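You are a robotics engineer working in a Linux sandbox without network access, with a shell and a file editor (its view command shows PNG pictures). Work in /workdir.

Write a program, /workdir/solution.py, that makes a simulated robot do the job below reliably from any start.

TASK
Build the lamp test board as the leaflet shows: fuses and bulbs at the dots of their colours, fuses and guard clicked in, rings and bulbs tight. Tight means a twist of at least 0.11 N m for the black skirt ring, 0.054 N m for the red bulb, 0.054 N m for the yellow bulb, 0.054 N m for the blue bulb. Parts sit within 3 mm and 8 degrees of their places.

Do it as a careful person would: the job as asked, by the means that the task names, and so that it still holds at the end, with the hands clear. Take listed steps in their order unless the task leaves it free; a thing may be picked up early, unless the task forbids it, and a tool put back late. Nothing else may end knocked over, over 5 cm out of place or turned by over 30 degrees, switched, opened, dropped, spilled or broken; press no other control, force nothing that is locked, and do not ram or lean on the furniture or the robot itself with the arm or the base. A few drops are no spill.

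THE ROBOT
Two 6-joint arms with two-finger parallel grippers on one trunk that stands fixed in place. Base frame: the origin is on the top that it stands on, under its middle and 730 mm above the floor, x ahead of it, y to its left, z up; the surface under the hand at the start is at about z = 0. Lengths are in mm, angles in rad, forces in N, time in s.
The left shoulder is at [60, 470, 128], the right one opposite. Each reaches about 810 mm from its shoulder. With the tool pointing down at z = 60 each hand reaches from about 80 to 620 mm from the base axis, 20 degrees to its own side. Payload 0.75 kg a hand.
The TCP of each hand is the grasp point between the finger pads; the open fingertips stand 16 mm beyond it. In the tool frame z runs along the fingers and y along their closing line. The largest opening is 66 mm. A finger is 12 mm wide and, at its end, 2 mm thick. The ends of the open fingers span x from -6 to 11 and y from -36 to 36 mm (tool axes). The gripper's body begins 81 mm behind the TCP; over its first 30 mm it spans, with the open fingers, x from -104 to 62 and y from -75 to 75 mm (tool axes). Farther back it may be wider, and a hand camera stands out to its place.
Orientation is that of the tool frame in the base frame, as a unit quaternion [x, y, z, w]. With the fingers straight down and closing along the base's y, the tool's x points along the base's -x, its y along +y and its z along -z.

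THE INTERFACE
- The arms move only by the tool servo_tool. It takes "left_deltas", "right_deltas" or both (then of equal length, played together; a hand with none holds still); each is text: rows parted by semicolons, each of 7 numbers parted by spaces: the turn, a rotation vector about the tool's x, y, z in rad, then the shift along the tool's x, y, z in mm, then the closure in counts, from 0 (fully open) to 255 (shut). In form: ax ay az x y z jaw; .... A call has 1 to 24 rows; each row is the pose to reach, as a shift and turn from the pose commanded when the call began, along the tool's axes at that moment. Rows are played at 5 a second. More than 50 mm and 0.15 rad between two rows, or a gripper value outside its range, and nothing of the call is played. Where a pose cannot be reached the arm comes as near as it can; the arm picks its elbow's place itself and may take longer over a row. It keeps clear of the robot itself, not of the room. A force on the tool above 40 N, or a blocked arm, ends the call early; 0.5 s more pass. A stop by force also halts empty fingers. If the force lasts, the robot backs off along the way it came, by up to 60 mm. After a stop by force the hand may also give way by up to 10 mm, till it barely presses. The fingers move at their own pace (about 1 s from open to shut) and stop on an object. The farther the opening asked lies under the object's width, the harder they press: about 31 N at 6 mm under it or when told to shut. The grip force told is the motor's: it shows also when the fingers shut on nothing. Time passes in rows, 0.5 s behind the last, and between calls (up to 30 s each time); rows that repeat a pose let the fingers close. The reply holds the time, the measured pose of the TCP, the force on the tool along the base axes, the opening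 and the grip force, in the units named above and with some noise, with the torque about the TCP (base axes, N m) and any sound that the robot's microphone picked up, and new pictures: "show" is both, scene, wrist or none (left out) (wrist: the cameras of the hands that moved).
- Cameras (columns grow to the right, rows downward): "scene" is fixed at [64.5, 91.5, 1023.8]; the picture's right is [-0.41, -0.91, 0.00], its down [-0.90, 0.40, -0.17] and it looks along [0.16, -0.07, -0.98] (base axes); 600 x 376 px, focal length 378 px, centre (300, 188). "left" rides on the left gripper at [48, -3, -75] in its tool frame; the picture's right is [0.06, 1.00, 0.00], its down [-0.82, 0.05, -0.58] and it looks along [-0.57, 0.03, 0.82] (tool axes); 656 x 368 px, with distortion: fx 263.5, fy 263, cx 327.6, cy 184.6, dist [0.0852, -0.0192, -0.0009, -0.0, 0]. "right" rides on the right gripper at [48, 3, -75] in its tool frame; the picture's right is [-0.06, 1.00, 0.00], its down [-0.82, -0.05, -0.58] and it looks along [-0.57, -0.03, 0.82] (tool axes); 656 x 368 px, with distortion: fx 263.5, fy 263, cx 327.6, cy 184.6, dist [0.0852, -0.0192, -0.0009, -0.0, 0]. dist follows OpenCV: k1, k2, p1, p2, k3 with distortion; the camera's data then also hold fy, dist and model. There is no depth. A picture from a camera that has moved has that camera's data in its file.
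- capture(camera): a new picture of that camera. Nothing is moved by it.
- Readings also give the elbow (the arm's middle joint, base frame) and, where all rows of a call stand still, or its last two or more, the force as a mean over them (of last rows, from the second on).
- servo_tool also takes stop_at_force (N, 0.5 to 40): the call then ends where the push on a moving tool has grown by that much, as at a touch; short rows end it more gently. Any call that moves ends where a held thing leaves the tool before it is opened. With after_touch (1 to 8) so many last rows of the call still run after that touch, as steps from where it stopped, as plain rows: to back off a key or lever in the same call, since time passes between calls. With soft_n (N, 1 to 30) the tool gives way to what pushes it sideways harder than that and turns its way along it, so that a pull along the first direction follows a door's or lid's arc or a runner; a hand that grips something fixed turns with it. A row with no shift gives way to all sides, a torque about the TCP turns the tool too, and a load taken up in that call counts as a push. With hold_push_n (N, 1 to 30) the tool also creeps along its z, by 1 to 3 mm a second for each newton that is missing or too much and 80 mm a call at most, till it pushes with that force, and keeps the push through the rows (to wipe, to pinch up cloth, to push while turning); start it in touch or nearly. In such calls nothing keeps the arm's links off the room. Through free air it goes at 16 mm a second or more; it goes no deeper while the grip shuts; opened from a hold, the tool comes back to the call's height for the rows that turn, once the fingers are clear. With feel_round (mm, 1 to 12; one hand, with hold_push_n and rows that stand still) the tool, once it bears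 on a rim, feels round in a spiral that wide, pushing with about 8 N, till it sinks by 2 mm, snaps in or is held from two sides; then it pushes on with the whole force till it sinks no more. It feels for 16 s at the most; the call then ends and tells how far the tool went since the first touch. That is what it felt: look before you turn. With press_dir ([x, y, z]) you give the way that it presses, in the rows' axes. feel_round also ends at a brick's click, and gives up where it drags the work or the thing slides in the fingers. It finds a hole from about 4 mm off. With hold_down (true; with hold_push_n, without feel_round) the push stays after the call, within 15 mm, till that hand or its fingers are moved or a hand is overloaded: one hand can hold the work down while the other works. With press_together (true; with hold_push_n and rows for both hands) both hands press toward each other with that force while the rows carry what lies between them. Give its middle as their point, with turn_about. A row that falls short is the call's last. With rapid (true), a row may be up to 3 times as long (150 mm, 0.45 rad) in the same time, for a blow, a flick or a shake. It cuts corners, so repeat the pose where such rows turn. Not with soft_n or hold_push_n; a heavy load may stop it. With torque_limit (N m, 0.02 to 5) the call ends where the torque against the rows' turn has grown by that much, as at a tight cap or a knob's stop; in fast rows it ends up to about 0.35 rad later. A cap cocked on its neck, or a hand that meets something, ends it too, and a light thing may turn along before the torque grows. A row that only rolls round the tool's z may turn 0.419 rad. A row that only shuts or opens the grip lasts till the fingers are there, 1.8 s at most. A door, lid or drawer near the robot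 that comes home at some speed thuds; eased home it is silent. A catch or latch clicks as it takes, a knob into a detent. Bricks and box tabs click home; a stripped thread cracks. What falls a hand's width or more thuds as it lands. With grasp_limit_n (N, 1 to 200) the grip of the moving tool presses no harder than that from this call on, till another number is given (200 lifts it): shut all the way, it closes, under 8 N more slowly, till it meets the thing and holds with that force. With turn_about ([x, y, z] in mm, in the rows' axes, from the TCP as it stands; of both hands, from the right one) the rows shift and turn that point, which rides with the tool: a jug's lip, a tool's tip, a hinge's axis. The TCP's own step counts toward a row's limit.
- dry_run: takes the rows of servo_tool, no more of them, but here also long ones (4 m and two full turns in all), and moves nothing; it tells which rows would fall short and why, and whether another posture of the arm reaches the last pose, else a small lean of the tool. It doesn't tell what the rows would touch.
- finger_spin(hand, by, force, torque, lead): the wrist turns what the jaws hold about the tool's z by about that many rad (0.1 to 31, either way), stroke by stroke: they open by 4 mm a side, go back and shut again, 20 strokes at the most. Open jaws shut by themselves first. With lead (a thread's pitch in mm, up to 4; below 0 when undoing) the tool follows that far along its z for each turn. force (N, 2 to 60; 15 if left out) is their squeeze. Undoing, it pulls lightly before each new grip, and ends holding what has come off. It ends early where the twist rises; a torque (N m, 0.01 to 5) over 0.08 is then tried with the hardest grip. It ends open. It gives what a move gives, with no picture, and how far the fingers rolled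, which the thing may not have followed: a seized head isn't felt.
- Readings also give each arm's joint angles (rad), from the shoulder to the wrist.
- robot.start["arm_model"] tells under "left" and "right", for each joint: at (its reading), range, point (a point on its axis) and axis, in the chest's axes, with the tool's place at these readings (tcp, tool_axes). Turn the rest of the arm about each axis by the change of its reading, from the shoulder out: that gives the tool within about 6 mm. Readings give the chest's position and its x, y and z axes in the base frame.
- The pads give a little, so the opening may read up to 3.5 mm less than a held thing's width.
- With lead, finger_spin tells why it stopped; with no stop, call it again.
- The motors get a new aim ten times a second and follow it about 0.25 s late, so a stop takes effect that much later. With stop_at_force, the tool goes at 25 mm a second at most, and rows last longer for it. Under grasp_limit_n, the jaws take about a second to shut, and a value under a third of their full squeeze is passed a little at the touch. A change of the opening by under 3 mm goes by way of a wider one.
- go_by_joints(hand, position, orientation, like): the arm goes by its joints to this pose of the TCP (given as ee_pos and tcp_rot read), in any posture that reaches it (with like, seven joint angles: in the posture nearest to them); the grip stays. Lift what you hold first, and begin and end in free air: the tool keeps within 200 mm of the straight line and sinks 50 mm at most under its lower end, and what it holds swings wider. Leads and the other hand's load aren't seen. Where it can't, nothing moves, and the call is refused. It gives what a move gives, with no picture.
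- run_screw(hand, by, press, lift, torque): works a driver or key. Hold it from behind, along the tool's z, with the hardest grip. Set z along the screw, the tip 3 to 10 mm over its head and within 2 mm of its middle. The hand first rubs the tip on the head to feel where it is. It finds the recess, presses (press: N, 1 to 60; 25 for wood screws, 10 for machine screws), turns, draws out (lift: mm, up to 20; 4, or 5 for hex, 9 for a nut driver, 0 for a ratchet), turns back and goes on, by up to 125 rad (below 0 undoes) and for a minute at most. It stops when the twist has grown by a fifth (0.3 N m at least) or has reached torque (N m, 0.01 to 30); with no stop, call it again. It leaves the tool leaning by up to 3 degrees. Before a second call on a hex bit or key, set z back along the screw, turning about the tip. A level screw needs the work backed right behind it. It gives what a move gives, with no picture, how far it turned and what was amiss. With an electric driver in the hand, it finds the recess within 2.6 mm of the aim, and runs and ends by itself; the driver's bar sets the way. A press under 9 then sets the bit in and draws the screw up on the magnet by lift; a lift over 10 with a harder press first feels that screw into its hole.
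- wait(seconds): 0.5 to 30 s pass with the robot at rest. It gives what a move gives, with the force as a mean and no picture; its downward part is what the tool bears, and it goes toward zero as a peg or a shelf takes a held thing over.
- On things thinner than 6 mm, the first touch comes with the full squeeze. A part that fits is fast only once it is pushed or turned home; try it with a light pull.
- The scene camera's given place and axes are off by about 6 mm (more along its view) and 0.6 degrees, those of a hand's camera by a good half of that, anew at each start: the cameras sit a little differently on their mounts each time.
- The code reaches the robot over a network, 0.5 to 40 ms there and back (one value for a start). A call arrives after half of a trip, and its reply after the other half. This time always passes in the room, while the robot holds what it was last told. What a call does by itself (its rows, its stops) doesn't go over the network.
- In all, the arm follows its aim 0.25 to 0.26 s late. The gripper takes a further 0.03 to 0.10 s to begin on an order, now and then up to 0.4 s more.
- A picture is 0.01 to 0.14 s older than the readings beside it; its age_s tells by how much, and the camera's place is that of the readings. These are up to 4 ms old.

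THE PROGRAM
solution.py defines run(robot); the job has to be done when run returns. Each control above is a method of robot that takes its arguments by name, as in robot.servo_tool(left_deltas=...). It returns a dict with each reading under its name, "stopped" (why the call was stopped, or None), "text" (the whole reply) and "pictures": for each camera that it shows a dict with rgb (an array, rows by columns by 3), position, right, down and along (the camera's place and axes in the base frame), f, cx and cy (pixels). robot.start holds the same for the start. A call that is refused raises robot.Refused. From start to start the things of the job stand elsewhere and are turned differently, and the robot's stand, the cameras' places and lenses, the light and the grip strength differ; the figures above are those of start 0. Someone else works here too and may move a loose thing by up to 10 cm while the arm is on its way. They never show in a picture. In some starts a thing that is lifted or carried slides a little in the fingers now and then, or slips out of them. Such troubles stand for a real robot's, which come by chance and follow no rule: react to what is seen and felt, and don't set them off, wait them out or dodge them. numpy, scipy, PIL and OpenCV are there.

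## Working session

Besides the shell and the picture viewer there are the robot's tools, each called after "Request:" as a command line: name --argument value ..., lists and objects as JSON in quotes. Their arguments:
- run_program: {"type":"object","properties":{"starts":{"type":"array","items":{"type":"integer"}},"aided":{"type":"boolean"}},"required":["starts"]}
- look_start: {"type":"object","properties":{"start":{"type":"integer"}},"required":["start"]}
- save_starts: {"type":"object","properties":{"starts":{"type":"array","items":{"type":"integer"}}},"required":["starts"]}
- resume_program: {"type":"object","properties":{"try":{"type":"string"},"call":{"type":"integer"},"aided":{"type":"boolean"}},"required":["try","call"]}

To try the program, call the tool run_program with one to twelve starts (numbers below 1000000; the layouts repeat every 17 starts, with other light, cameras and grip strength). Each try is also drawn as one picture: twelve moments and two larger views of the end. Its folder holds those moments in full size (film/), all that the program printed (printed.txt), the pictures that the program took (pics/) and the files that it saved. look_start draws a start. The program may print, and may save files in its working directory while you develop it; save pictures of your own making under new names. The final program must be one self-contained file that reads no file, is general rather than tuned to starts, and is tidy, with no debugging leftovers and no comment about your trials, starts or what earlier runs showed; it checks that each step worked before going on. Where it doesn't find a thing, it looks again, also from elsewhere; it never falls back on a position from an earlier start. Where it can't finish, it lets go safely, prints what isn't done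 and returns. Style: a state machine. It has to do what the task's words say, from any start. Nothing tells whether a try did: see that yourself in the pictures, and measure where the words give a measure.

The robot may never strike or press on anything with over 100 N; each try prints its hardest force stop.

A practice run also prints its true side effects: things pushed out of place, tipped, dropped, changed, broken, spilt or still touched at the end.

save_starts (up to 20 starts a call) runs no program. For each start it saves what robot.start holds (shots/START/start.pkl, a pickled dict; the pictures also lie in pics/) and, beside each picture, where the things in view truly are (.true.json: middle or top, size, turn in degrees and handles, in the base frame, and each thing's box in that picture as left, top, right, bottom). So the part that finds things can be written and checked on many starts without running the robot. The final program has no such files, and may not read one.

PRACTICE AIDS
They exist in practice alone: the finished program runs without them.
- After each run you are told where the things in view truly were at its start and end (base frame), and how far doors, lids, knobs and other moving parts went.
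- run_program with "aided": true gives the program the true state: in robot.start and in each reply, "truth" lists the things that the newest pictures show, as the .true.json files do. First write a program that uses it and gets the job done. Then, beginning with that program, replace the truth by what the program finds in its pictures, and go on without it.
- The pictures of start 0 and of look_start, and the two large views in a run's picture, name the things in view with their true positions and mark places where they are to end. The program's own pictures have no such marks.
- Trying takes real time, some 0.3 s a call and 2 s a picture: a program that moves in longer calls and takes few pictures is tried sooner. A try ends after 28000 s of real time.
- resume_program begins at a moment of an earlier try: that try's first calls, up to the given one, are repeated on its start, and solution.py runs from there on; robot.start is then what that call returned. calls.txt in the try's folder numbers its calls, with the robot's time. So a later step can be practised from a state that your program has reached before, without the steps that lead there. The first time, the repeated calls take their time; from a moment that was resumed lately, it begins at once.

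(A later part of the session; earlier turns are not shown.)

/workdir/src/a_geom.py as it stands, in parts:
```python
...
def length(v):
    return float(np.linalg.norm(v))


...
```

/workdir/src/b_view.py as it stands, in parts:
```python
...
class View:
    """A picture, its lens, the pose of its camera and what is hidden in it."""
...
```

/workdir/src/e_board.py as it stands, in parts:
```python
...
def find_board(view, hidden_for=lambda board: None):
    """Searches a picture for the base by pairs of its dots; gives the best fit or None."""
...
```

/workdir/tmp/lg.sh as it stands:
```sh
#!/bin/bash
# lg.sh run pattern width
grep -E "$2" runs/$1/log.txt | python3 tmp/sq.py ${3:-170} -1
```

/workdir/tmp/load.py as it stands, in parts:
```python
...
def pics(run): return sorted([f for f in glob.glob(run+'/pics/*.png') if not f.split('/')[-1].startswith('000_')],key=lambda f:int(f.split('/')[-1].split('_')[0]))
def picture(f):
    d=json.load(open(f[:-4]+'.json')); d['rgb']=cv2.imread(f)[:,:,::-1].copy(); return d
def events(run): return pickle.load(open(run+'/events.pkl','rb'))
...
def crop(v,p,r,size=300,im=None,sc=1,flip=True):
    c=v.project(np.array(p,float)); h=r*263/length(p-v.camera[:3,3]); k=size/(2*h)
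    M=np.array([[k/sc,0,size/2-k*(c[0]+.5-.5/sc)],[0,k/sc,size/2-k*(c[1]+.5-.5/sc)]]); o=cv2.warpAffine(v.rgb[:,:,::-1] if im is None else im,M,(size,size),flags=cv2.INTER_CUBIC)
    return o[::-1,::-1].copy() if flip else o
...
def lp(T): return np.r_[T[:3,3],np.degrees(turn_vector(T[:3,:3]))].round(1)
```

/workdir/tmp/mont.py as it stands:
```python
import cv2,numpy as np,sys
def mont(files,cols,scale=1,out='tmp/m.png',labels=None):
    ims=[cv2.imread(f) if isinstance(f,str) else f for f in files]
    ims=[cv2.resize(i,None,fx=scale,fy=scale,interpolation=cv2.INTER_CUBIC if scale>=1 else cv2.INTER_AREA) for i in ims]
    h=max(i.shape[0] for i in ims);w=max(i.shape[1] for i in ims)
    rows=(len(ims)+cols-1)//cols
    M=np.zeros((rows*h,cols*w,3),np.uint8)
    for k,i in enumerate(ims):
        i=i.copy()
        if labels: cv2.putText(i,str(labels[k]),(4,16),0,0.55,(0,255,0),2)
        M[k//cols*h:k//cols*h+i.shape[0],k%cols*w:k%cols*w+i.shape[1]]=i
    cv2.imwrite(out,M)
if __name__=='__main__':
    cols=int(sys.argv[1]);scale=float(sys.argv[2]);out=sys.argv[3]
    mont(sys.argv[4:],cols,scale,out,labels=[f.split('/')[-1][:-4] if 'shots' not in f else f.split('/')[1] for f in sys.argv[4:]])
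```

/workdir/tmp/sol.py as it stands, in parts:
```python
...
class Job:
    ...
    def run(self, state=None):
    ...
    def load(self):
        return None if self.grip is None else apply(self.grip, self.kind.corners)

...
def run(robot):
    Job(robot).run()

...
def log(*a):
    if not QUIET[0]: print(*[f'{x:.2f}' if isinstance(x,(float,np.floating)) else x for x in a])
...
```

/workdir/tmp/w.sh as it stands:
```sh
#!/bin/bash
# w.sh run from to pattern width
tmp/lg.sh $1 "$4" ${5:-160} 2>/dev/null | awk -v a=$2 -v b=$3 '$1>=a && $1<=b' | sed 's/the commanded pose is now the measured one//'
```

View /workdir/runs/026_start92/film.png

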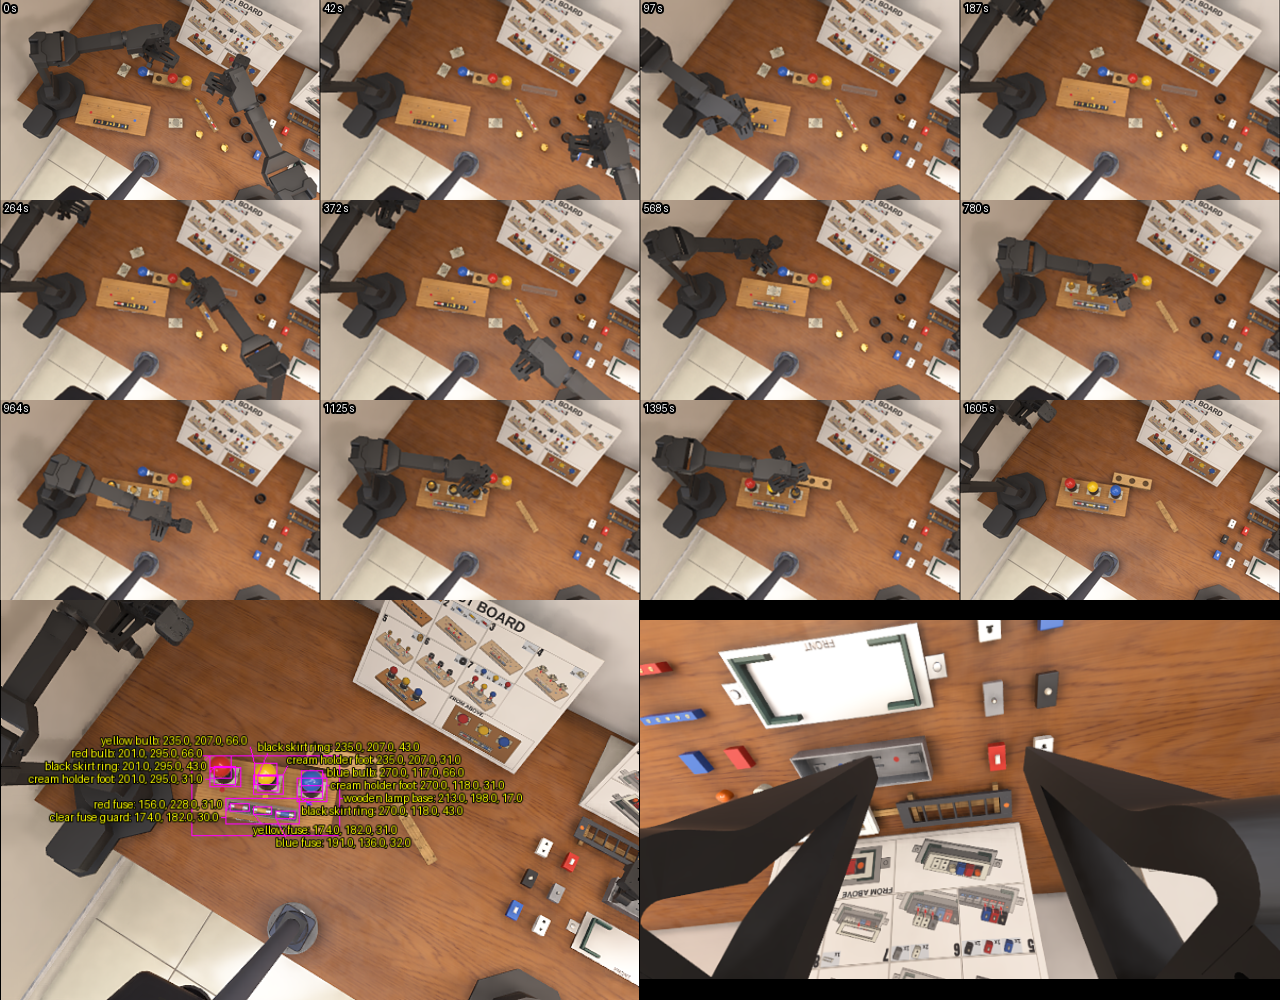

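```bash
cd /workdir; cp solution.py keep/solution_026.py; ls runs/026_start89; sed -n 55,75p runs/026_start89/calls.txt | cut -c1-150; grep -il "left the tool\|thud" runs/026*/calls.txt; grep -h TOW runs/02[145]*/log.txt | cut -c1-80; grep -l TOW runs/02[145]*/log.txt
```

```text
calls.txt
film
film.png
pics
printed.txt
solution.py
55 109.5 s servo_tool
56 111.7 s servo_tool
57 112.5 s servo_tool
58 142.5 s dry_run
59 142.5 s dry_run
60 145.4 s servo_tool
61 146.2 s servo_tool
62 147.8 s servo_tool
63 148.8 s servo_tool
64 149.5 s servo_tool
65 150.4 s servo_tool
66 152.0 s servo_tool
67 153.9 s servo_tool
68 154.6 s servo_tool
69 156.2 s servo_tool
70 157.0 s servo_tool
71 159.2 s servo_tool
72 159.9 s servo_tool
73 162.3 s servo_tool
74 163.0 s servo_tool
75 164.2 s servo_tool
[52 p22 102s] TOW 103.59 [103.37 -37.62   0.  ] left [ 76.8 164.4  34.  103.4 14
[52 p22 102s] TOW 103.69 [103.37 -37.62   0.  ] left [ 76.9 164.5  34.  103.3 14
[69 p23 158s] TOW 10.73 [8.66 5.   0.  ] left [178.  123.6  34.  102.  148.3   0
runs/021_start58/log.txt
runs/025_start75/log.txt
```

```bash
cd /workdir && ls runs/026_start89/film; python3 - <<'E'
import cv2,glob,numpy as np
fs=sorted(glob.glob('runs/026_start89/film/*.png')+glob.glob('runs/026_start89/film/*.jpg'))[:12]
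ims=[cv2.imread(f) for f in fs]; h,w=ims[0].shape[:2]; print(h,w)
s=w/600
ims=[cv2.resize(i[int(70*s):int(220*s),int(180*s):int(380*s)],(320,240),interpolation=cv2.INTER_CUBIC) for i in ims]
cv2.imwrite('tmp/a.png',np.vstack([np.hstack(ims[i:i+4]) for i in range(0,12,4)]))
E
```

```text
00_0s.png
01_38s.png
02_89s.png
03_142s.png
04_197s.png
05_273s.png
06_375s.png
07_520s.png
08_723s.png
09_848s.png
10_1004s.png
11_1156s.png
400 640
```

View /workdir/tmp/a.png

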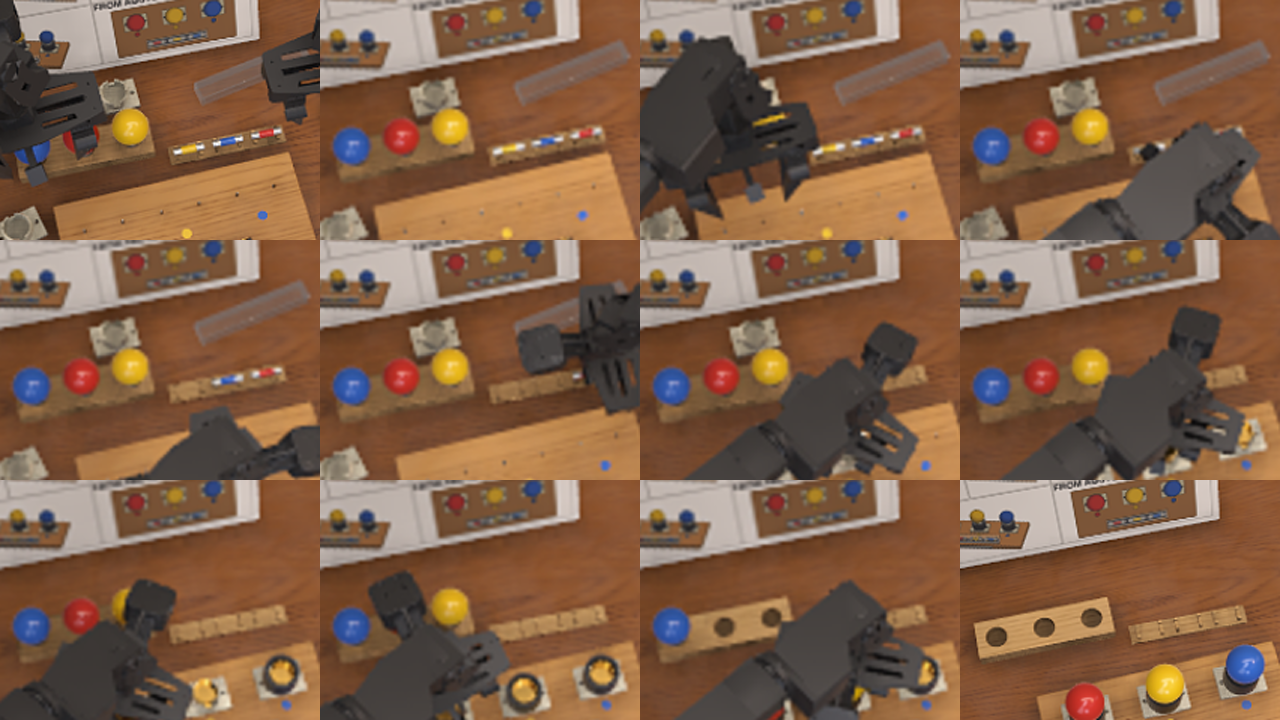

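```bash
cd /workdir && sed -n 72,120p src/e_board.py; sed -n 76,100p runs/026_start89/calls.txt | tr '\n' ';'; python3 - <<'E'
import sys; sys.path[:0]=['tmp']
from load import *
P=pics('runs/026_start89'); print([p.split('/')[-1] for p in P[25:32]])
for p in P[24:32]:
    v=View(picture(p)); f=find_board(v); print(p[-14:],v.camera[:3,3],None if f is None else lp(v.camera@f.local))
E
```

```text
    gains = np.array(gains)
    return np.median(gains / gains[:, 1:2], 0) * np.median(gains[:, 1]) ** 0.7


class Sighting:
    """The base as one hand's camera saw it, with the arm's motor angles."""

    SPREAD = np.array([20, 20, 20, 0.1, 0.1, 0.1])
    UNMODELLED = np.array([0.3, 0.3, 0.3, 0.002, 0.002, 0.002])

    def __init__(self, arm, view, fit):
        fit = Fit(view, board_edges, lambda values, local=fit.local: local @ step_pose(values), self.SPREAD, (2.5,))
        self.arm, self.q, self.local = arm, view.q, fit.local
        self.weight = np.linalg.cholesky(np.linalg.inv(fit.covariance + np.diag(self.UNMODELLED ** 2))).T


def calibrate(arms, sightings, finger_fits):
    """Sets the joints' zero offsets and the cameras' mounts so that all sightings agree; gives the base's pose."""
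    last = sightings[-1]
    guess = last.arm.camera_at(last.q) @ last.local
    finger_weights = [np.linalg.cholesky(np.linalg.inv(fit.covariance)).T for fit in finger_fits]

    def adopt(values):
        for arm, own in zip(arms, values[3:].reshape(2, 12)):
            arm.offsets, arm.mount = own[:6], arm.told_mount @ step_pose(own[6:])
        return shift(*values[:2], 0) @ spin(values[2])

    def misses(values):
        board, found = adopt(values), []
        for own, fit, weight in zip(values[3:].reshape(2, 12), finger_fits, finger_weights):
            found += [own[:6] / 0.04, weight @ (own[6:] - fit.values)]
        for seen in sightings:
            found.append(seen.weight @ pose_step(inverse(seen.arm.camera_at(seen.q) @ seen.local) @ board))
        return np.concatenate(found)

    start = np.concatenate([[*guess[:2, 3], heading(guess[:3, 0])]]
                           + [np.r_[arm.offsets, fit.values] for arm, fit in zip(arms, finger_fits)])
    start = least_squares(misses, start, x_scale="jac", max_nfev=8).x
    result = least_squares(misses, start, x_scale="jac", loss="cauchy", f_scale=3.0, max_nfev=12)
    #D log('calibration', len(sightings), np.sqrt(np.mean(result.fun ** 2)), np.abs(result.fun).max(), result.x[:3], *[np.r_[o[:6] * 1000, o[6:9], o[9:] * 1000].round(1) for o in result.x[3:].reshape(2, 12)])
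    return adopt(result.x)
76 165.1 s servo_tool;77 166.1 s servo_tool;78 167.0 s servo_tool;79 168.0 s servo_tool;80 169.1 s servo_tool;81 169.8 s servo_tool;82 170.7 s servo_tool;83 172.2 s servo_tool;84 172.6 s dry_run;85 172.6 s dry_run;86 173.5 s servo_tool;87 174.2 s servo_tool;88 176.2 s servo_tool;89 177.3 s servo_tool;90 178.2 s servo_tool;91 179.2 s servo_tool;92 179.9 s servo_tool;93 181.1 s servo_tool;94 182.6 s servo_tool;95 184.7 s servo_tool;96 185.5 s servo_tool;97 186.7 s servo_tool;98 187.8 s servo_tool;99 188.9 s servo_tool;100 190.1 s servo_tool;['072_left.png', '077_left.png', '085_left.png', '087_left.png', '090_left.png', '092_left.png', '106_left.png']
s/070_left.png [310.7  81.7 265.5] [320.5  80.7   7.9   4.    2.1 -92.3]
s/072_left.png [325.6  58.9 212.6] [322.2  80.7  10.2   3.7   1.8 -92.7]
s/077_left.png [395.9  87.  140.5] None
s/085_left.png [267.1 115.5 151.4] None
s/087_left.png [266.9 115.2 192.8] None
s/090_left.png [274.5 137.8 278.2] [291.8  70.3   3.9   2.9   1.3 -92.3]
s/092_left.png [396.6  87.9 135. ] None
s/106_left.png [388.6  86.4 138.9] None
```

```bash
cd /workdir && cat tmp/mv.py | head -30; for d in runs/02[0145]_*; do grep calibration $d/log.txt | tail -1 | awk '{printf "%s/%s/%s ", $5,$6,$7}'; done; echo; python3 tmp/mv.py '025*' | cut -c1-260
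```

```text
# mv.py run-glob : things whose truth changed while not being the planned part
import sys,glob,pickle,re,numpy as np
for d in sorted(glob.glob('runs/'+sys.argv[1])):
    E=pickle.load(open(d+'/events.pkl','rb')); last={}
    plans=[(int(m[1]),m[2]) for m in (re.match(r'\[(\d+) .*PLAN (\w+ \w+)',l) for l in open(d+'/log.txt')) if m]
    out=[]
    for e in E:
        for t in e.get('truth') or []:
            n=t['name']
            if n.split()[-1] in('foot','shell','ring'): continue
            c=np.array(t['centre'])
            if n in last:
                c0,n0,t0=last[n]
                cur=[p for k,p in plans if k<=n0][-1:]+[p for k,p in plans if n0<k<=e['n']]
                if np.linalg.norm(c-c0)>4 and not any(p==n or p.split()[0]==n.split()[-1] for p in cur): out.append(f"{n} {n0}-{e['n']} {(c-c0).round().astype(int)} t{t0}>{t['tilt']} ({cur[-1] if cur else ''})")
            last[n]=(c,e['n'],t['tilt'])
    print(d[5:],'; '.join(out))
print(sorted(last))
20/0.86/2.76 21/0.77/2.77 22/0.83/2.89 21/1.24/3.85 13/0.66/1.93 20/1.01/3.51 22/0.83/2.91 14/0.69/1.93 22/1.65/17.43 22/0.94/3.23 20/0.68/2.48 22/1.06/3.50 21/1.02/8.32 20/1.04/3.52 20/0.80/2.69 21/0.76/2.44 20/0.92/3.44 22/0.92/3.44 20/0.77/2.76 20/0.77/2.94 21/0.74/2.60 21/0.69/1.98 20/1.19/3.94 20/0.91/3.64 23/1.32/12.87 20/1.01/3.03 20/0.98/2.97 20/0.90/2.53 21/0.66/2.15 20/1.00/3.02 14/0.66/1.57 20/0.95/3.55 20/0.62/1.83 21/0.89/3.09 20/0.80/3.09 21/0.71/2.12 20/0.96/2.51 22/1.01/3.45 
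025_start102 blue fuse 62-74 [-19   0   0] t0>0 (yellow fuse)
025_start39 
025_start65 
025_start75 wooden lamp base 52-69 [ 99 -41   0] t0>0 (); wooden lamp base 69-87 [11  6  0] t0>0 (yellow fuse); red fuse 115-125 [-2 -6  0] t0>0 (yellow fuse); blue fuse 115-125 [-3 -4  0] t0>0 (yellow fuse)
025_start78 
025_start79 
025_start81 
025_start83 
025_start84 
025_start85 blue fuse 62-72 [-19   2   0] t0>26 (yellow fuse)
025_start97 
['blue bulb', 'blue fuse', 'clear fuse guard', 'red bulb', 'red fuse', 'wooden lamp base', 'yellow bulb', 'yellow fuse']
```

```bash
cd /workdir && cat > tmp/trig.py <<'E'
import sys,glob,pickle,re,numpy as np
for d in sorted(glob.glob('runs/02[0145]_*')+glob.glob('runs/019*')):
    try: E=[e for e in pickle.load(open(d+'/events.pkl','rb')) if e['kind']=='view']
    except: continue
    L=open(d+'/log.txt').read().split('\n'); done=False
    for i,l in enumerate(L):
        m=re.match(r'\[(\d+) p(\d+).*PLAN (\w+ \w+).*?\[([^\]]*)\]',l)
        if m: name=m[3]; src=np.array(m[4].split(),float)[:3]
        m=re.match(r'\[(\d+) p(\d+).* seen 0\.[0-3]',l)
        if m and not done:
            n=int(m[1]); ok=lambda t:t['name'].split()[0]==name.split()[0] and t['name'].split()[-1]==name.split()[-1] and np.linalg.norm((t['centre']-src)[:2])<25
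            S=[e['n'] for e in E if e['n']<n and any(ok(t) for t in e['truth'])]
            if S:
                D=sorted((round(np.linalg.norm(e['tool'][:3,3]-src)),e['n']) for e in E if e['n']<=S[-1])
                print(d[5:],name,'last there',S[-1],'gone',n,'closest before',D[:2]); done=True
E
python3 tmp/trig.py
```

```text
019_start34 yellow fuse last there 63 gone 73 closest before [(112, 63), (176, 36)]
019_start40 yellow bulb last there 1122 gone 1270 closest before [(50, 87), (67, 62)]
020_start41 brass shell last there 168 gone 173 closest before [(239, 16), (279, 117)]
021_start51 yellow fuse last there 63 gone 77 closest before [(112, 63), (171, 36)]
021_start58 cream foot last there 321 gone 325 closest before [(244, 166), (245, 5)]
021_start64 brass shell last there 369 gone 388 closest before [(71, 369), (144, 238)]
021_start67 cream foot last there 171 gone 176 closest before [(238, 5), (258, 53)]
024_start68 yellow fuse last there 62 gone 72 closest before [(112, 62), (169, 36)]
024_start69 brass shell last there 274 gone 278 closest before [(86, 118), (90, 132)]
024_start72 cream foot last there 199 gone 203 closest before [(129, 189), (132, 199)]
024_start73 black ring last there 109 gone 371 closest before [(200, 83), (201, 71)]
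024_start74 brass shell last there 292 gone 296 closest before [(103, 270), (230, 63)]
024_start77 black ring last there 422 gone 426 closest before [(101, 367), (132, 129)]
024_start80 brass shell last there 53 gone 301 closest before [(292, 18), (300, 16)]
025_start102 yellow fuse last there 62 gone 74 closest before [(114, 62), (176, 36)]
025_start39 cream foot last there 214 gone 218 closest before [(118, 195), (246, 203)]
025_start75 brass shell last there 465 gone 481 closest before [(63, 403), (70, 354)]
025_start79 blue bulb last there 663 gone 683 closest before [(106, 210), (130, 548)]
025_start85 yellow fuse last there 62 gone 72 closest before [(111, 62), (165, 36)]
```

```bash
cd /workdir && tmp/w.sh 025_start39 218 262 "PLAN|seen|>|closed|TROUBLE|stock|--" 150; ls dev; grep -l "drop\|slip" dev/*; cat dev/t9.py; grep -c "left the tool" runs/0[12]*/log.txt | grep -v ":0"
```

```text
218 seen 0.0 1.0 [-2.5 2.5 -0.1 -0 0 -0.1] (7,-0,1;-0) 
218 -- search 
220 stock cream foot 0.7 (6,-2,0;-0) 
220 -- choose 
220 PLAN cream foot at the yellow dot 0.2 left True [442.6 360.2 0.5 -0.3 -0.2 -93.1] [343.2 15.4 19 0 0 -90] [2 0 27 90 -155.9 -0] 
220 -- approach 
224 seen 0.9 1.0 [-0.5 -0.7 -0.3 -0.1 0.9 0.2] (5,-1,0;0) 
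224 -- grasp 
228 closed [1.5 -1.0 -0.3] w 34.1 26.4 F [3.9 -1.1 0.7] tw 0.0 lead [-1 -0 -0 2 1 -2] 
229 -- carry 
230 > servo_tool stopped in row 1 (left hand): the held thing left the tool;  
230 TROUBLE the left arm stopped: stopped in row 1 (left hand): the held thing left the tool;  
230 -- recover 
232 -- search 
235 stock cream foot 0.7 (5,-1,0;0) 
235 -- choose 
235 PLAN cream foot at the yellow dot 0.2 left True [441.7 364.8 0.2 -0.2 0.2 -93] [343.2 15.4 19 0 0 -90] [2 0 27 90 -155.9 -0] 
235 -- approach 
239 seen 0.9 1.0 [-0 -0.3 -0 -0.8 0.3 -179.9] (4,-1,0;0) 
239 -- grasp 
246 closed [0.4 -0.9 -0.7] w 34.1 26.1 F [-2.4 -1 0] tw -0.0 lead [-0 -0 1 -2 -1 0] 
247 -- carry 
248 > servo_tool stopped in row 1 (left hand): the held thing left the tool;  
248 TROUBLE the left arm stopped: stopped in row 1 (left hand): the held thing left the tool;  
248 -- recover 
250 -- search 
253 stock cream foot 0.7 (5,-1,0;-1) 
253 -- choose 
253 PLAN cream foot at the yellow dot 0.2 left True [436.1 361 0.2 -0.1 0.1 -91.8] [343.2 15.4 19 0 0 -90] [2 0 27 90 -155.9 -0] 
253 -- approach 
257 seen 0.9 1.0 [-0.3 -0.6 -0.1 0 0.6 0.2] (4,-1,0;-1) 
257 -- grasp 
261 closed [-1.2 0.0 -2] w 33.9 26.5 F [-1.8 -0.4 -0.1] tw -0.0 lead [0 -1 0 -3 1 -0] 
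262 -- carry 
common.py
hooks.py
t1.py
t10.py
t11.py
t2.py
t3.py
t4.py
t5.py
t6.py
t7.py
t8.py
t9.py
def side_data(job,part,arm):
    for v in job.station.side_views(arm,part): log('  side',part.kind.name)
def prepare(job):
    stock=job.take_stock
    def take_stock():
        nxt=stock(); x,y=job.station.board[:2,3]
        if x>280: 
            rng=np.random.default_rng(int(x)); count=[0]
            for s in job.seats[:2]: s.done=True
            def carry():
                arm=job.arm; job.goal=job.plan.target; f=arm.follow
                def follow(path):
                    k=max(2,int(len(path)*rng.uniform(.2,1))); f(path[:k])
                arm.follow=follow
                try: job.station.travel(arm,raised(job.goal@inverse(job.grip),job.kind.entry+HOVER),job.load)
                finally: del arm.follow
                low=apply(arm.tool,job.load)[:,2].min(); at=arm.tool[:3,3]; arm.jaw=job.kind.width+17
                arm.move(shift(*unit((job.goal[:3,3]-at)*[1,1,0])*60)@arm.tool); job.grip=None; arm.move(raised(arm.tool,50)); arm.jaw=OPEN
                g=job.station.viewpoint(arm,at*[1,1,0],280,0.)
                if g is not None: job.station.look_from(arm,g)
                log('DROP',job.kind.name,low,at,[(t['centre'],t['tilt']) for t in SPY.truth if t['name'].split()[-1]==job.kind.name.split()[-1] and t['name'][0]==job.kind.name[0] and length((t['centre']-at)[:2])<130])
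                job.seat.done=True; job.station.parts.remove(job.part); return job.choose
            job.carry=carry
            return nxt
        c='blue' if y>200 or y<-60 else 'yellow'
        for s in job.seats: s.done=f'{c} dot' not in s.name and not(y>200 and s.name in('yellow fuse',))
        fin=job.finish
        def finish():
            S=job.station
            if job.grip is None:
              for p in [p for p in S.parts if isinstance(p.kind,Bulb) and p.seat is None and p.pose is not None][:2]:
                arm=min(S.arms,key=lambda a:length(a.chain.shoulder-p.middle)); job.arm=arm
                d=level(heading(p.middle-arm.chain.shoulder)*0+np.pi+ (0.6 if p.kind.colour=='red' else -.3)); T=pointing_down(p.middle+8*Z,np.pi/2*-arm.side); arm.jaw=OPEN
                S.travel(arm,raised(T,50)); arm.move(T,20); arm.set_jaw(50); arm.move(shift(*-21*X)@T,6); arm.set_jaw(OPEN); arm.move(raised(arm.tool,60),20)
                side_data(job,p,arm)
            return fin()
        job.finish=finish
        return nxt
    job.take_stock=take_stock
def on_state(job,state): 
    log('--',state.__name__)
    if SPY.clock>750: raise RuntimeError('time')
runs/018_start35/log.txt:2
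runs/018_start40/log.txt:2
runs/019_start36/log.txt:4
runs/019_start39/log.txt:10
runs/019_start40/log.txt:10
runs/021_start65/log.txt:2
runs/025_start39/log.txt:4
runs/025_start75/log.txt:2
```

```bash
cd /workdir && for r in 018_start35 018_start40 019_start36 019_start39 019_start40 021_start65; do awk -v r=$r '/PLAN/{p=$5" "$6} /-- /{s=$5} /> .*left the tool/{print r,p,s,$1,$9}' runs/$r/log.txt; done; cat tmp/dr.py tmp/dr2.py; grep -h DROP runs/020_start3[78]/log.txt | cut -c1-200
```

```text
018_start35 red fuse carry [161 9
018_start40 cream foot carry [192 1
019_start36 black ring screw [448 9
019_start36 black ring screw [489 10
019_start39 cream foot carry [170 2
019_start39 cream foot grasp [208 5
019_start39 black ring screw [622 8
019_start39 black ring screw [681 10
019_start39 black ring screw [774 11
019_start40 black ring screw [574 10
019_start40 black ring screw [639 11
019_start40 black ring screw [725 8
019_start40 black ring screw [782 8
019_start40 yellow bulb screw [1018 14
021_start65 blue fuse carry [121 6
from load import *
out=[]
for run in ('runs/020_start37','runs/020_start38'):
    for v in views(run,lambda e:e['pic']>26):
        for t in v.e['truth']:
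            c=np.array(t['centre']); w=t['name'].split()[-1]
            if w in('foot','shell','ring','fuse','guard','bulb') and t['name'].split()[0] in('red','yellow','blue','cream','brass','black','clear') and (t['tilt']>11 and w!='fuse' or t['foot_top_z'][0]>15) and v.shows(v.project(c)) and unit(v.camera[:3,3]-c)[2]>.72 and length(v.camera[:3,3]-c)<340:
                out.append((w,t,v))
if __name__=='__main__':
    ims=[]; seen={}
    for w,t,v in sorted(out,key=lambda o:(o[0],o[1]['tilt'],length(o[2].camera[:3,3]-o[1]['centre']))):
        key=(v.run,w,t['tilt']//5,round(t['centre'][0]/40)); seen[key]=seen.get(key,0)+1
        if seen[key]>(3 if w in('shell','ring') and t['tilt']>60 else 1): continue
        im=crop(v,np.array(t['centre']),42,150); cv2.putText(im,f"{v.run[-2:]}:{v.e['pic']} t{t['tilt']}",(2,12),0,.42,(255,255,255),1); ims.append(im)
    print(len(out),len(ims)); ims=ims[:36]; ims+=[ims[0]*0]*(-len(ims)%9)
    cv2.imwrite('tmp/a.png',np.vstack([np.hstack(ims[i:i+9]) for i in range(0,len(ims),9)]))
from dr import *
import time
QUIET[0]=True; K={k.name:k for k in kinds()}; last=None
for w,t,v in sorted(out,key=lambda o:(o[0],o[1]['tilt'],o[1]['centre'])):
    k=[k for k in K.values() if same(k,t)][0]; c=np.array(t['centre']); u=v.project(c)
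    if not(40<u[0]<616 and 30<u[1]<338): continue
    if len(sys.argv)>1 and w not in sys.argv: continue
    t0=time.time(); F=k.seek_fallen(v,v.hidden); t0=time.time()-t0
    mid=(k.corners.max(0)+k.corners.min(0))/2; F=[f for f in F if length(apply(f.pose,mid)-c)<40]
    if (w,t['tilt'],t['foot_top_z'][0])!=last: last=(w,t['tilt'],t['foot_top_z'][0]); print('\n',*last,end=': ')
    if F: f=best_of(F); d=apply(f.pose,mid)-c; print(f"{f.score:.2f} t{np.degrees(tilt(f.pose)):.0f} {d[0]:.0f},{d[1]:.0f},{d[2]:.0f}",end=' | ')
    else: print('-',end=' | ')
print(t0)
[75 p28 164s] DROP blue fuse 45.03 [316.34  17.98  60.89] [([392.0, 34.0, 5.0], 28)]
[89 p30 180s] DROP clear guard 41.14 [420.64  -7.58  64.43] []
[104 p32 200s] DROP cream foot 42.37 [267.46 239.35  68.39] [([271.0, 238.0, 31.0], 0), ([157.0, 222.0, 12.0], 0)]
[118 p34 216s] DROP cream foot 42.18 [395.66 319.51  67.4 ] [([399.0, 316.0, 12.0], 0)]
[132 p36 234s] DROP cream foot 46.06 [263.88  58.41  71.95] [([280.0, 51.0, 38.0], 22)]
[148 p38 253s] DROP brass shell 55.58 [261.3  121.82  86.49] [([293.0, 126.0, 34.0], 90)]
[164 p40 274s] DROP brass shell 49.84 [ 282.47 -197.36   82.6 ] [([278.0, -205.0, 13.0], 0)]
[180 p42 297s] DROP brass shell 44.26 [209.09 -25.05  77.29] [([173.0, -23.0, 15.0], 90)]
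[195 p44 320s] DROP black ring 65.21 [322.26 -23.29  93.69] [([265.0, -132.0, 14.0], 0), ([345.0, -131.0, 14.0], 0), ([325.0, -24.0, 33.0], 0)]
[209 p46 338s] DROP black ring 60.48 [187.9  -33.29  87.87] [([266.0, -134.0, 14.0], 0)]
[223 p48 354s] DROP black ring 64.89 [311.45  76.28  90.94] [([322.0, 87.0, 33.0], 0), ([325.0, -24.0, 33.0], 0)]
[245 p53 396s] DROP red bulb 65.95 [331.37 182.18 124.73] [([331.0, 185.0, 56.0], 0)]
[274 p61 457s] DROP blue bulb 69.41 [312.15  -2.85 126.3 ] [([292.0, 41.0, 58.0], 74)]
[288 p63 478s] DROP yellow bulb 60.77 [374.82 109.82 108.22] []
[73 p28 163s] DROP blue fuse 45.71 [313.26   5.09  62.88] [([311.0, 11.0, 24.0], 9)]
[87 p30 180s] DROP clear guard 52.24 [297.56  44.39  75.45] []
[102 p32 203s] DROP cream foot 127.34 [338.6  164.38 154.42] [([394.0, 170.0, 14.0], 173), ([353.0, 267.0, 12.0], 0)]
[116 p34 219s] DROP cream foot 47.58 [333.56  73.17  74.75] [([394.0, 170.0, 14.0], 173), ([337.0, 76.0, 37.0], 12)]
[130 p36 236s] DROP cream foot 90.63 [474.88  85.86 118.6 ] [([393.0, 170.0, 14.0], 173), ([494.0, 35.0, 19.0], 98)]
[144 p38 252s] DROP brass shell 46.89 [190.96  43.23  79.23] [([187.0, 48.0, 13.0], 0), ([189.0, -24.0, 13.0], 0)]
[159 p40 270s] DROP brass shell 55.04 [288.02  35.84  87.94] [([187.0, 48.0, 13.0], 0), ([274.0, 45.0, 46.0], 49)]
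[174 p42 292s] DROP brass shell 62.26 [315.32 -46.21  94.11] [([316.0, -62.0, 34.0], 90), ([274.0, 45.0, 46.0], 49)]
[191 p44 311s] DROP black ring 63.55 [ 402.66 -166.77   92.03] [([330.0, -156.0, 14.0], 0), ([392.0, -176.0, 14.0], 0)]
[207 p46 335s] DROP black ring 41.56 [115.93 -47.84  68.68] [([70.0, 2.0, 14.0], 180)]
[223 p48 357s] DROP black ring 57.29 [326.45  -8.56  84.  ] [([335.0, 23.0, 42.0], 31)]
[252 p56 411s] DROP yellow bulb 68.02 [339.75  66.36 125.99] [([390.0, 90.0, 39.0], 147)]
[278 p63 455s] DROP blue bulb 60.15 [258.48 198.86 106.84] []
[292 p65 474s] DROP red bulb 56.28 [413.19 161.52  93.6 ] [([474.0, 75.0, 19.0], 77)]
```

```bash
cd /workdir && cat > tmp/dr3.py <<'E'
from dr import *
ims=[]; seen={}
for w,t,v in sorted(out,key=lambda o:(o[0],o[1]['tilt']//10,length(o[2].camera[:3,3]-o[1]['centre']))):
    if w not in('shell','ring','foot','guard') or t['tilt']<40: continue
    key=(v.run,w,t['tilt']//10,round(t['centre'][0]/40)); seen[key]=seen.get(key,0)+1
    if seen[key]>3: continue
    im=crop(v,np.array(t['centre']),36,200); cv2.putText(im,f"{v.run[-2:]}:{v.e['pic']} t{t['tilt']}",(2,12),0,.42,(255,255,255),1); ims.append(im)
ims+=[ims[0]*0]*(-len(ims)%6)
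cv2.imwrite('tmp/a.png',np.vstack([np.hstack(ims[i:i+6]) for i in range(0,len(ims),6)]))
E
python3 tmp/dr3.py; sed -n 143,335p src/b_view.py; sed -n 1,94p src/a_geom.py | grep -E "^def |^import|^from"
```

```text
        return Edges(*(field[keep] for field in self.fields()))

    def moved(self, T):
        R = T[:3, :3]
        return Edges(apply(T, self.points), self.along @ R.T, self.inward @ R.T, self.change, self.weight)


def joined(parts):
    return Edges(*(np.concatenate(field) for field in zip(*(part.fields() for part in parts))))


def line(a, b, inward, change=ANY, step=2.0, weight=1.0):
    a, b = np.asarray(a, float), np.asarray(b, float)
    count = max(1, round(length(b - a) / step))
    share = (np.arange(count)[:, None] + 0.5) / count
    return Edges(a + share * (b - a), unit(b - a), inward, change, weight)


def circle(centre, radius, change=ANY, count=32, weight=1.0, axes=(X, Y)):
    angle = (np.arange(count)[:, None] + 0.5) * 2 * np.pi / count
    out = np.cos(angle) * axes[0] + np.sin(angle) * axes[1]
    along = np.cos(angle) * axes[1] - np.sin(angle) * axes[0]
    return Edges(np.asarray(centre, float) + radius * out, along, -out, change, weight)


def rectangle(centre, half_x, half_y, change=ANY, step=2.0, weight=1.0):
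    centre = np.asarray(centre, float)
    sides = []
    for sign in (-1, 1):
        for u, v, a, b in ((X, Y, half_x, half_y), (Y, X, half_y, half_x)):
            middle = centre + sign * b * v
            sides.append(line(middle - (a - 0.7) * u, middle + (a - 0.7) * u, -sign * v, change, step, weight))
    return joined(sides)


def flanks(eye, a, b, radius, change=ANY, step=2.0, weight=1.0):
    """The two lines where a cylinder from a to b turns away from the eye."""
    a, b = np.asarray(a, float), np.asarray(b, float)
    axis = unit(b - a)
    toward = eye - a - axis * np.dot(eye - a, axis)
    cosine = min(radius / max(length(toward), 1e-6), 1.0)
    lines = []
    for sign in (-1, 1):
        out = cosine * unit(toward) + sign * np.sqrt(1 - cosine ** 2) * np.cross(axis, unit(toward))
        lines.append(line(a + radius * out, b + radius * out, -out, change, step, weight))
    return joined(lines)[:None if cosine < 0.9 else 0]


def ball_rim(eye, centre, radius, change=ANY, count=48):
    toward = eye - np.asarray(centre, float)
    cosine = radius / length(toward)
    u = unit(np.cross(toward, [0.31, 0.57, 0.13]))
    v = np.cross(unit(toward), u)
    middle = centre + unit(toward) * radius * cosine
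    return circle(middle, radius * np.sqrt(max(1 - cosine ** 2, 0.01)), change, count, axes=(u, v))


def facing(edges, eye, slack=0.0):
    """Which points of a circle lie on the side of their cylinder that is turned to the eye."""
    return (unit(eye - edges.points) * edges.inward).sum(1) < -slack


def box_rim(eye, low, high, change=ANY, step=2.0, creases=0.0):
    """The outline of a box as the eye sees it; with a weight for them, also the edges between its visible faces."""
    corners, edges = np.array([low, high], float), [line(0 * X, X, Y)[:0]]
    shown = np.array([eye < corners[0], eye > corners[1]])
    for axis, i, j in itertools.product(range(3), (0, 1), (0, 1)):
        u, v = (axis + 1) % 3, (axis + 2) % 3
        ends = corners.copy()
        ends[:, u], ends[:, v] = corners[i, u], corners[j, v]
        inward = unit(corners.mean(0) - ends.mean(0))
        if shown[i, u] != shown[j, v]:
            edges.append(line(*ends, inward, change, step))
        elif shown[i, u] and creases:
            edges.append(line(*ends, unit(np.cross(ends[1] - ends[0], eye - ends[0])), ANY, step, creases))
    edges = joined(edges)
    return edges[np.abs((unit(eye - edges.points) * edges.along).sum(1)) < 0.93]


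def beside(edges, eye, radius, bottom, top):
    """Those edge points that an upright cylinder round the origin does not hide."""
    points, sight = edges.points, eye - edges.points
    shares = np.clip((np.array([[bottom], [top]]) - points[:, 2]) / (sight[:, 2] + 1e-9), 0, 1)
    nearest = -(points * sight)[:, :2].sum(1) / ((sight[:, :2] ** 2).sum(1) + 1e-9)
    passing = points + sight * np.clip(nearest, shares.min(0), shares.max(0))[:, None]
    return edges[(np.hypot(passing[:, 0], passing[:, 1]) > radius) | (shares.max(0) == 0)]


class Match:
    """The steps of colour that a picture shows across a model's edges."""

    STEP = 0.5
    FAINT = 0.09

    def __init__(self, view, edges, local, reach, hidden=None):
        seen = edges.moved(local)
        pixels = view.image_of(seen.points)
        keep = view.shows(pixels, hidden) & (seen.points[:, 2] > 10)
        self.view, self.edges, self.pixels = view, edges[keep], pixels[keep]
        seen = seen[keep]
        along = unit(view.image_of(seen.points + 0.2 * seen.along) - self.pixels)
        normal = np.c_[-along[:, 1], along[:, 0]]
        inward = view.image_of(seen.points + 0.2 * seen.inward) - self.pixels
        self.normal = normal * np.where((normal * inward).sum(1) < 0, -1, 1)[:, None]
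        steps = np.arange(-reach - 1.5, reach + 1.6, self.STEP)
        path = self.pixels[:, None] + steps[None, :, None] * self.normal[:, None]
        tone = sum(view.sample(view.tone, path + side * along[:, None]) for side in (-1.2, 0, 1.2)) / 3
        light = tone ** 2
        rise = (light[:, 3:] - light[:, :-3]) / (3 * self.STEP)
        slope = self.measure(rise)
        strength = self.measure((tone[:, 3:] - tone[:, :-3]) / (3 * self.STEP))[:, 1:-1]
        before, here, after = slope[:, :-2], slope[:, 1:-1], slope[:, 2:]
        peak = (here >= before) & (here > after) & (strength > self.FAINT)
        peak &= view.shows(path[:, 2:-3], hidden)
        bend = np.minimum(before - 2 * here + after, -1e-6)
        self.offset = steps[2:-3] + self.STEP * (0.5 + np.clip(0.5 * (before - after) / bend, -0.5, 0.5))
        self.strength = np.where(peak, strength, 0.0)

    def __len__(self):
        return len(self.pixels)

    def measure(self, rise):
        """The rise in the colour that each edge expects, or in any colour."""
        change = self.edges.change[:, None]
        return np.where(change.any(2), (rise * change).sum(2), np.linalg.norm(rise, axis=2))

    def across(self, local):
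        """How far each model point has moved across its edge, in pixels."""
        pixels = self.view.image_of(apply(local, self.edges.points))
        return ((pixels - self.pixels) * self.normal).sum(1)

    def nearest(self, across, scale):
        """For each point the miss of the likeliest step, and how much it counts."""
        miss = self.offset - across[:, None]
        merit = self.strength / (self.strength + 0.5) / (1 + (miss / scale) ** 2)
        rows, best = np.arange(len(miss)), merit.argmax(1)
        miss, merit = miss[rows, best], merit[rows, best]
        return miss, merit / (1 + (miss / scale) ** 2) * self.edges.weight

    def best_slide(self, reach):
        """How far each point goes across its edge when the whole model slides to where it meets the most steps."""
        merit = self.strength ** 2 / (self.strength ** 2 + 0.3 ** 2) * self.edges.weight[:, None]
        merit = np.max([np.roll(merit, k, 1) * (1 - (k / 4.5) ** 2) for k in range(-3, 4)], 0)
        slides = np.array(list(itertools.product(np.arange(-reach, reach + 0.1), repeat=2)))
        slides = slides[np.hypot(*slides.T) <= reach]
        across = slides @ self.normal.T
        columns = np.clip(((across + reach) / self.STEP + 1).astype(int), 0, merit.shape[1] - 1)
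        return across[merit[np.arange(len(merit)), columns].sum(1).argmax()]

    def support(self, local):
        """The share of the model's edges that the picture confirms."""
        near = np.abs(self.offset - self.across(local)[:, None]) < 1.0
        strength = (self.strength * near).max(1)
        return float(np.average(np.minimum(strength / 0.25, 1.0), weights=self.edges.weight))


class Fit:
    """A model's pose in the camera's axes, moved till its edges lie on those of the picture.

    place(values) gives that pose; spread tells how far each value is expected to be from zero.
    """

    def __init__(self, view, edges_for, place, spread, reaches=(8, 4, 2.5), hidden=None, start=None):
        spread = np.asarray(spread, float)
        values = np.zeros(len(spread)) if start is None else np.array(start, float)
        nudges = np.diag(np.minimum(spread, 1.0) * 1e-3)
        self.support, self.count, self.share = 0.0, 0, 0.0
        self.information = np.zeros((len(spread),) * 2)
        for reach in reaches:
            local = place(values)
            edges = edges_for(inverse(local)[:3, 3])
            match = Match(view, edges, local, reach, hidden)
            if len(match) < 8:
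                break
            slopes = np.stack([match.across(place(values + d)) / d.sum() for d in nudges], 1)
            origin = values
            if reach > 4:
                weighted = 0.3 * slopes.T * match.edges.weight
                values = values + np.linalg.solve(weighted @ slopes + np.diag(spread ** -2),
                                                  weighted @ match.best_slide(reach))
            for scale in np.geomspace(min(0.6 * reach, 2 + 0.1 * reach), np.clip(0.15 * reach, 0.6, 1.5), 6):
                miss, weight = match.nearest(slopes @ (values - origin), scale)
                self.information = 2.0 * (slopes.T * weight) @ slopes
                pull = 2.0 * slopes.T @ (weight * miss) - values / spread ** 2
                values = values + np.linalg.solve(self.information + np.diag(spread ** -2), pull)
        else:
            self.support = match.support(place(values))
            self.count, self.share = len(match), len(match) / len(edges)
        self.match, self.values, self.local = match, values, place(values)
        self.covariance = np.linalg.inv(self.information + np.diag(spread ** -2))
import contextlib
import itertools
import re
import cv2
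import numpy as np
from scipy.optimize import least_squares
from scipy.spatial.transform import Rotation
def unit(v):
def length(v):
def turn(vector):
def turn_vector(matrix):
def turn_onto(a, b):
def wrap(angle, period=2 * np.pi):
def pose(rotation=np.eye(3), position=(0, 0, 0)):
def shift(x, y, z):
def raised(T, height):
def spin(angle):
def inverse(T):
def apply(T, points):
def step_pose(step):
def pose_step(T):
def heading(direction):
def level(angle):
def tilt(T):
def pointing_down(position, yaw, pitch=0.0):
```

View /workdir/tmp/a.png

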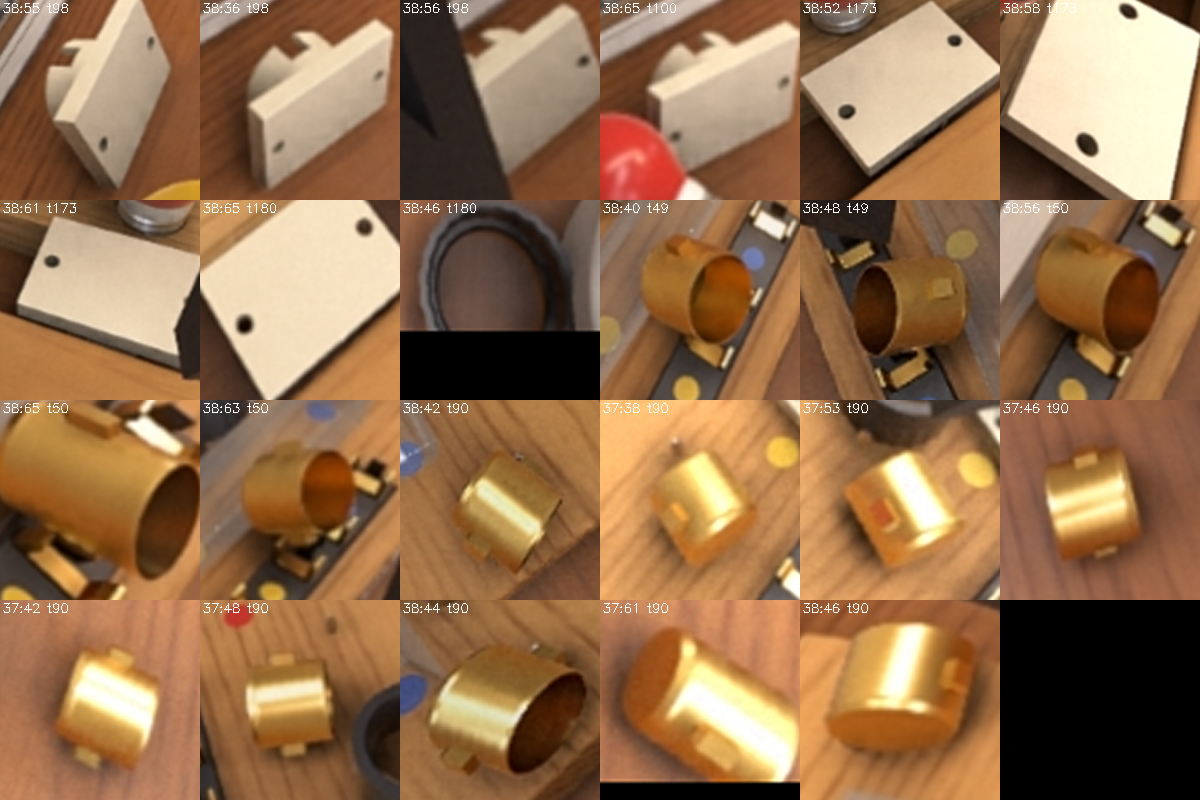

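```bash
cd /workdir && sed -n 78,94p src/a_geom.py; cat tmp/ed.py; cat tmp/pl.py; grep -n "opening_for\|width_in" src/*.py | cut -c1-140
```

```text
def heading(direction):
    return float(np.arctan2(direction[1], direction[0]))


def level(angle):
    """The level unit vector with this heading."""
    return np.array([np.cos(angle), np.sin(angle), 0.0])


def tilt(T):
    return float(np.arccos(np.clip(T[2, 2], -1, 1)))


def pointing_down(position, yaw, pitch=0.0):
    """Tool pose with the fingers down; its camera looks toward the heading yaw."""
    return pose(turn(Z * yaw) @ turn(-Y * pitch) @ np.diag([-1.0, 1.0, -1.0]), position)
def sub(f,a,b,n=1):
    f='/workdir/'+f if '/' in f else __import__('glob').glob(f'/workdir/src/{f}_*.py')[0]
    s=open(f).read(); assert s.count(a)>=1,(f,a); assert n==0 or s.count(a)==1,('many',f,a); open(f,'w').write(s.replace(a,b))
def between(f,a,b,new):
    f='/workdir/'+f if '/' in f else __import__('glob').glob(f'/workdir/src/{f}_*.py')[0]
    s=open(f).read(); i=s.index(a); j=s.index(b,i+1) if b else len(s); open(f,'w').write(s[:i]+new+s[j:])
# offline planner test: teleports parts through the whole job from each run's first 'choose' state
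import sys,glob,os,zlib,time,re; os.makedirs('tmp/w',exist_ok=True); R=[os.path.abspath(r) for a in sys.argv[1:] for r in sorted(glob.glob(f'runs/{a}'))]
sys.path[:0]=['/workdir','/workdir/tmp']; from load import events,alltruth,same; os.chdir('tmp/w'); import solution as s, numpy as np
s.log=lambda *a:None; s.Arm.can_take=lambda self,p:np.ones(len(p),bool)
for r in R:
    f=min(glob.glob(r+'/state_*_choose.pkz'),key=lambda f:int(f.split('_')[-2])); old=s.loads(zlib.decompress(open(f,'rb').read())); job=old; S=job.station; S.room.places=s.Room().places
    T=alltruth(events(r),60); out=''; t0=time.time()
    for p in S.parts:
        for k,v in vars(s.Part(p.kind)).items(): vars(p).setdefault(k,v)
        if p.pose is None: out+=f' MISSING {p.kind.name}'
    while True:
        n=job.choose().__name__
        if n=='size_up': job.part.sized_up_at=job.part.middle; continue
        if n!='approach': out+=' '+n; break
        P=job.plan; out+=f" {job.kind.name.split()[-1][:2]}:{P.arm.name[0]}{P.cost:.1f}"+(f"p{np.arccos(-P.grip[2,2]):.2f}" if P.grip[2,2]>-.99 else '')+('' if P.final else f'@{P.target[0,3]:.0f},{P.target[1,3]:.0f}')
        job.part.pose=P.target
        if P.final:
            job.part.seat=job.seat; job.seat.done=True
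            if job.kind.thread: out+=f'/{max(s.Sweep(S,a,job.part).span for a in S.arms):.0f}'
    print(r[-7:],f'{time.time()-t0:.0f}s',out)
src/g_parts.py:77:    def width_in(self, grip):
src/g_parts.py:80:    def opening_for(self, grip):
src/g_parts.py:81:        return min(self.width_in(grip) + 17, OPEN)
src/g_parts.py:217:    def width_in(self, grip):
src/i_plan.py:50:        tools, points = [option @ inverse(grip) for option in options], hand_points(self.kind.opening_for(grip))
src/j_job.py:65:        return abs(self.arm.width - self.kind.width_in(self.plan.grip) + 1) < 3
src/j_job.py:231:        arm.jaw = kind.opening_for(plan.grip)
src/j_job.py:349:        arm.set_jaw(self.kind.opening_for(self.plan.grip))
```

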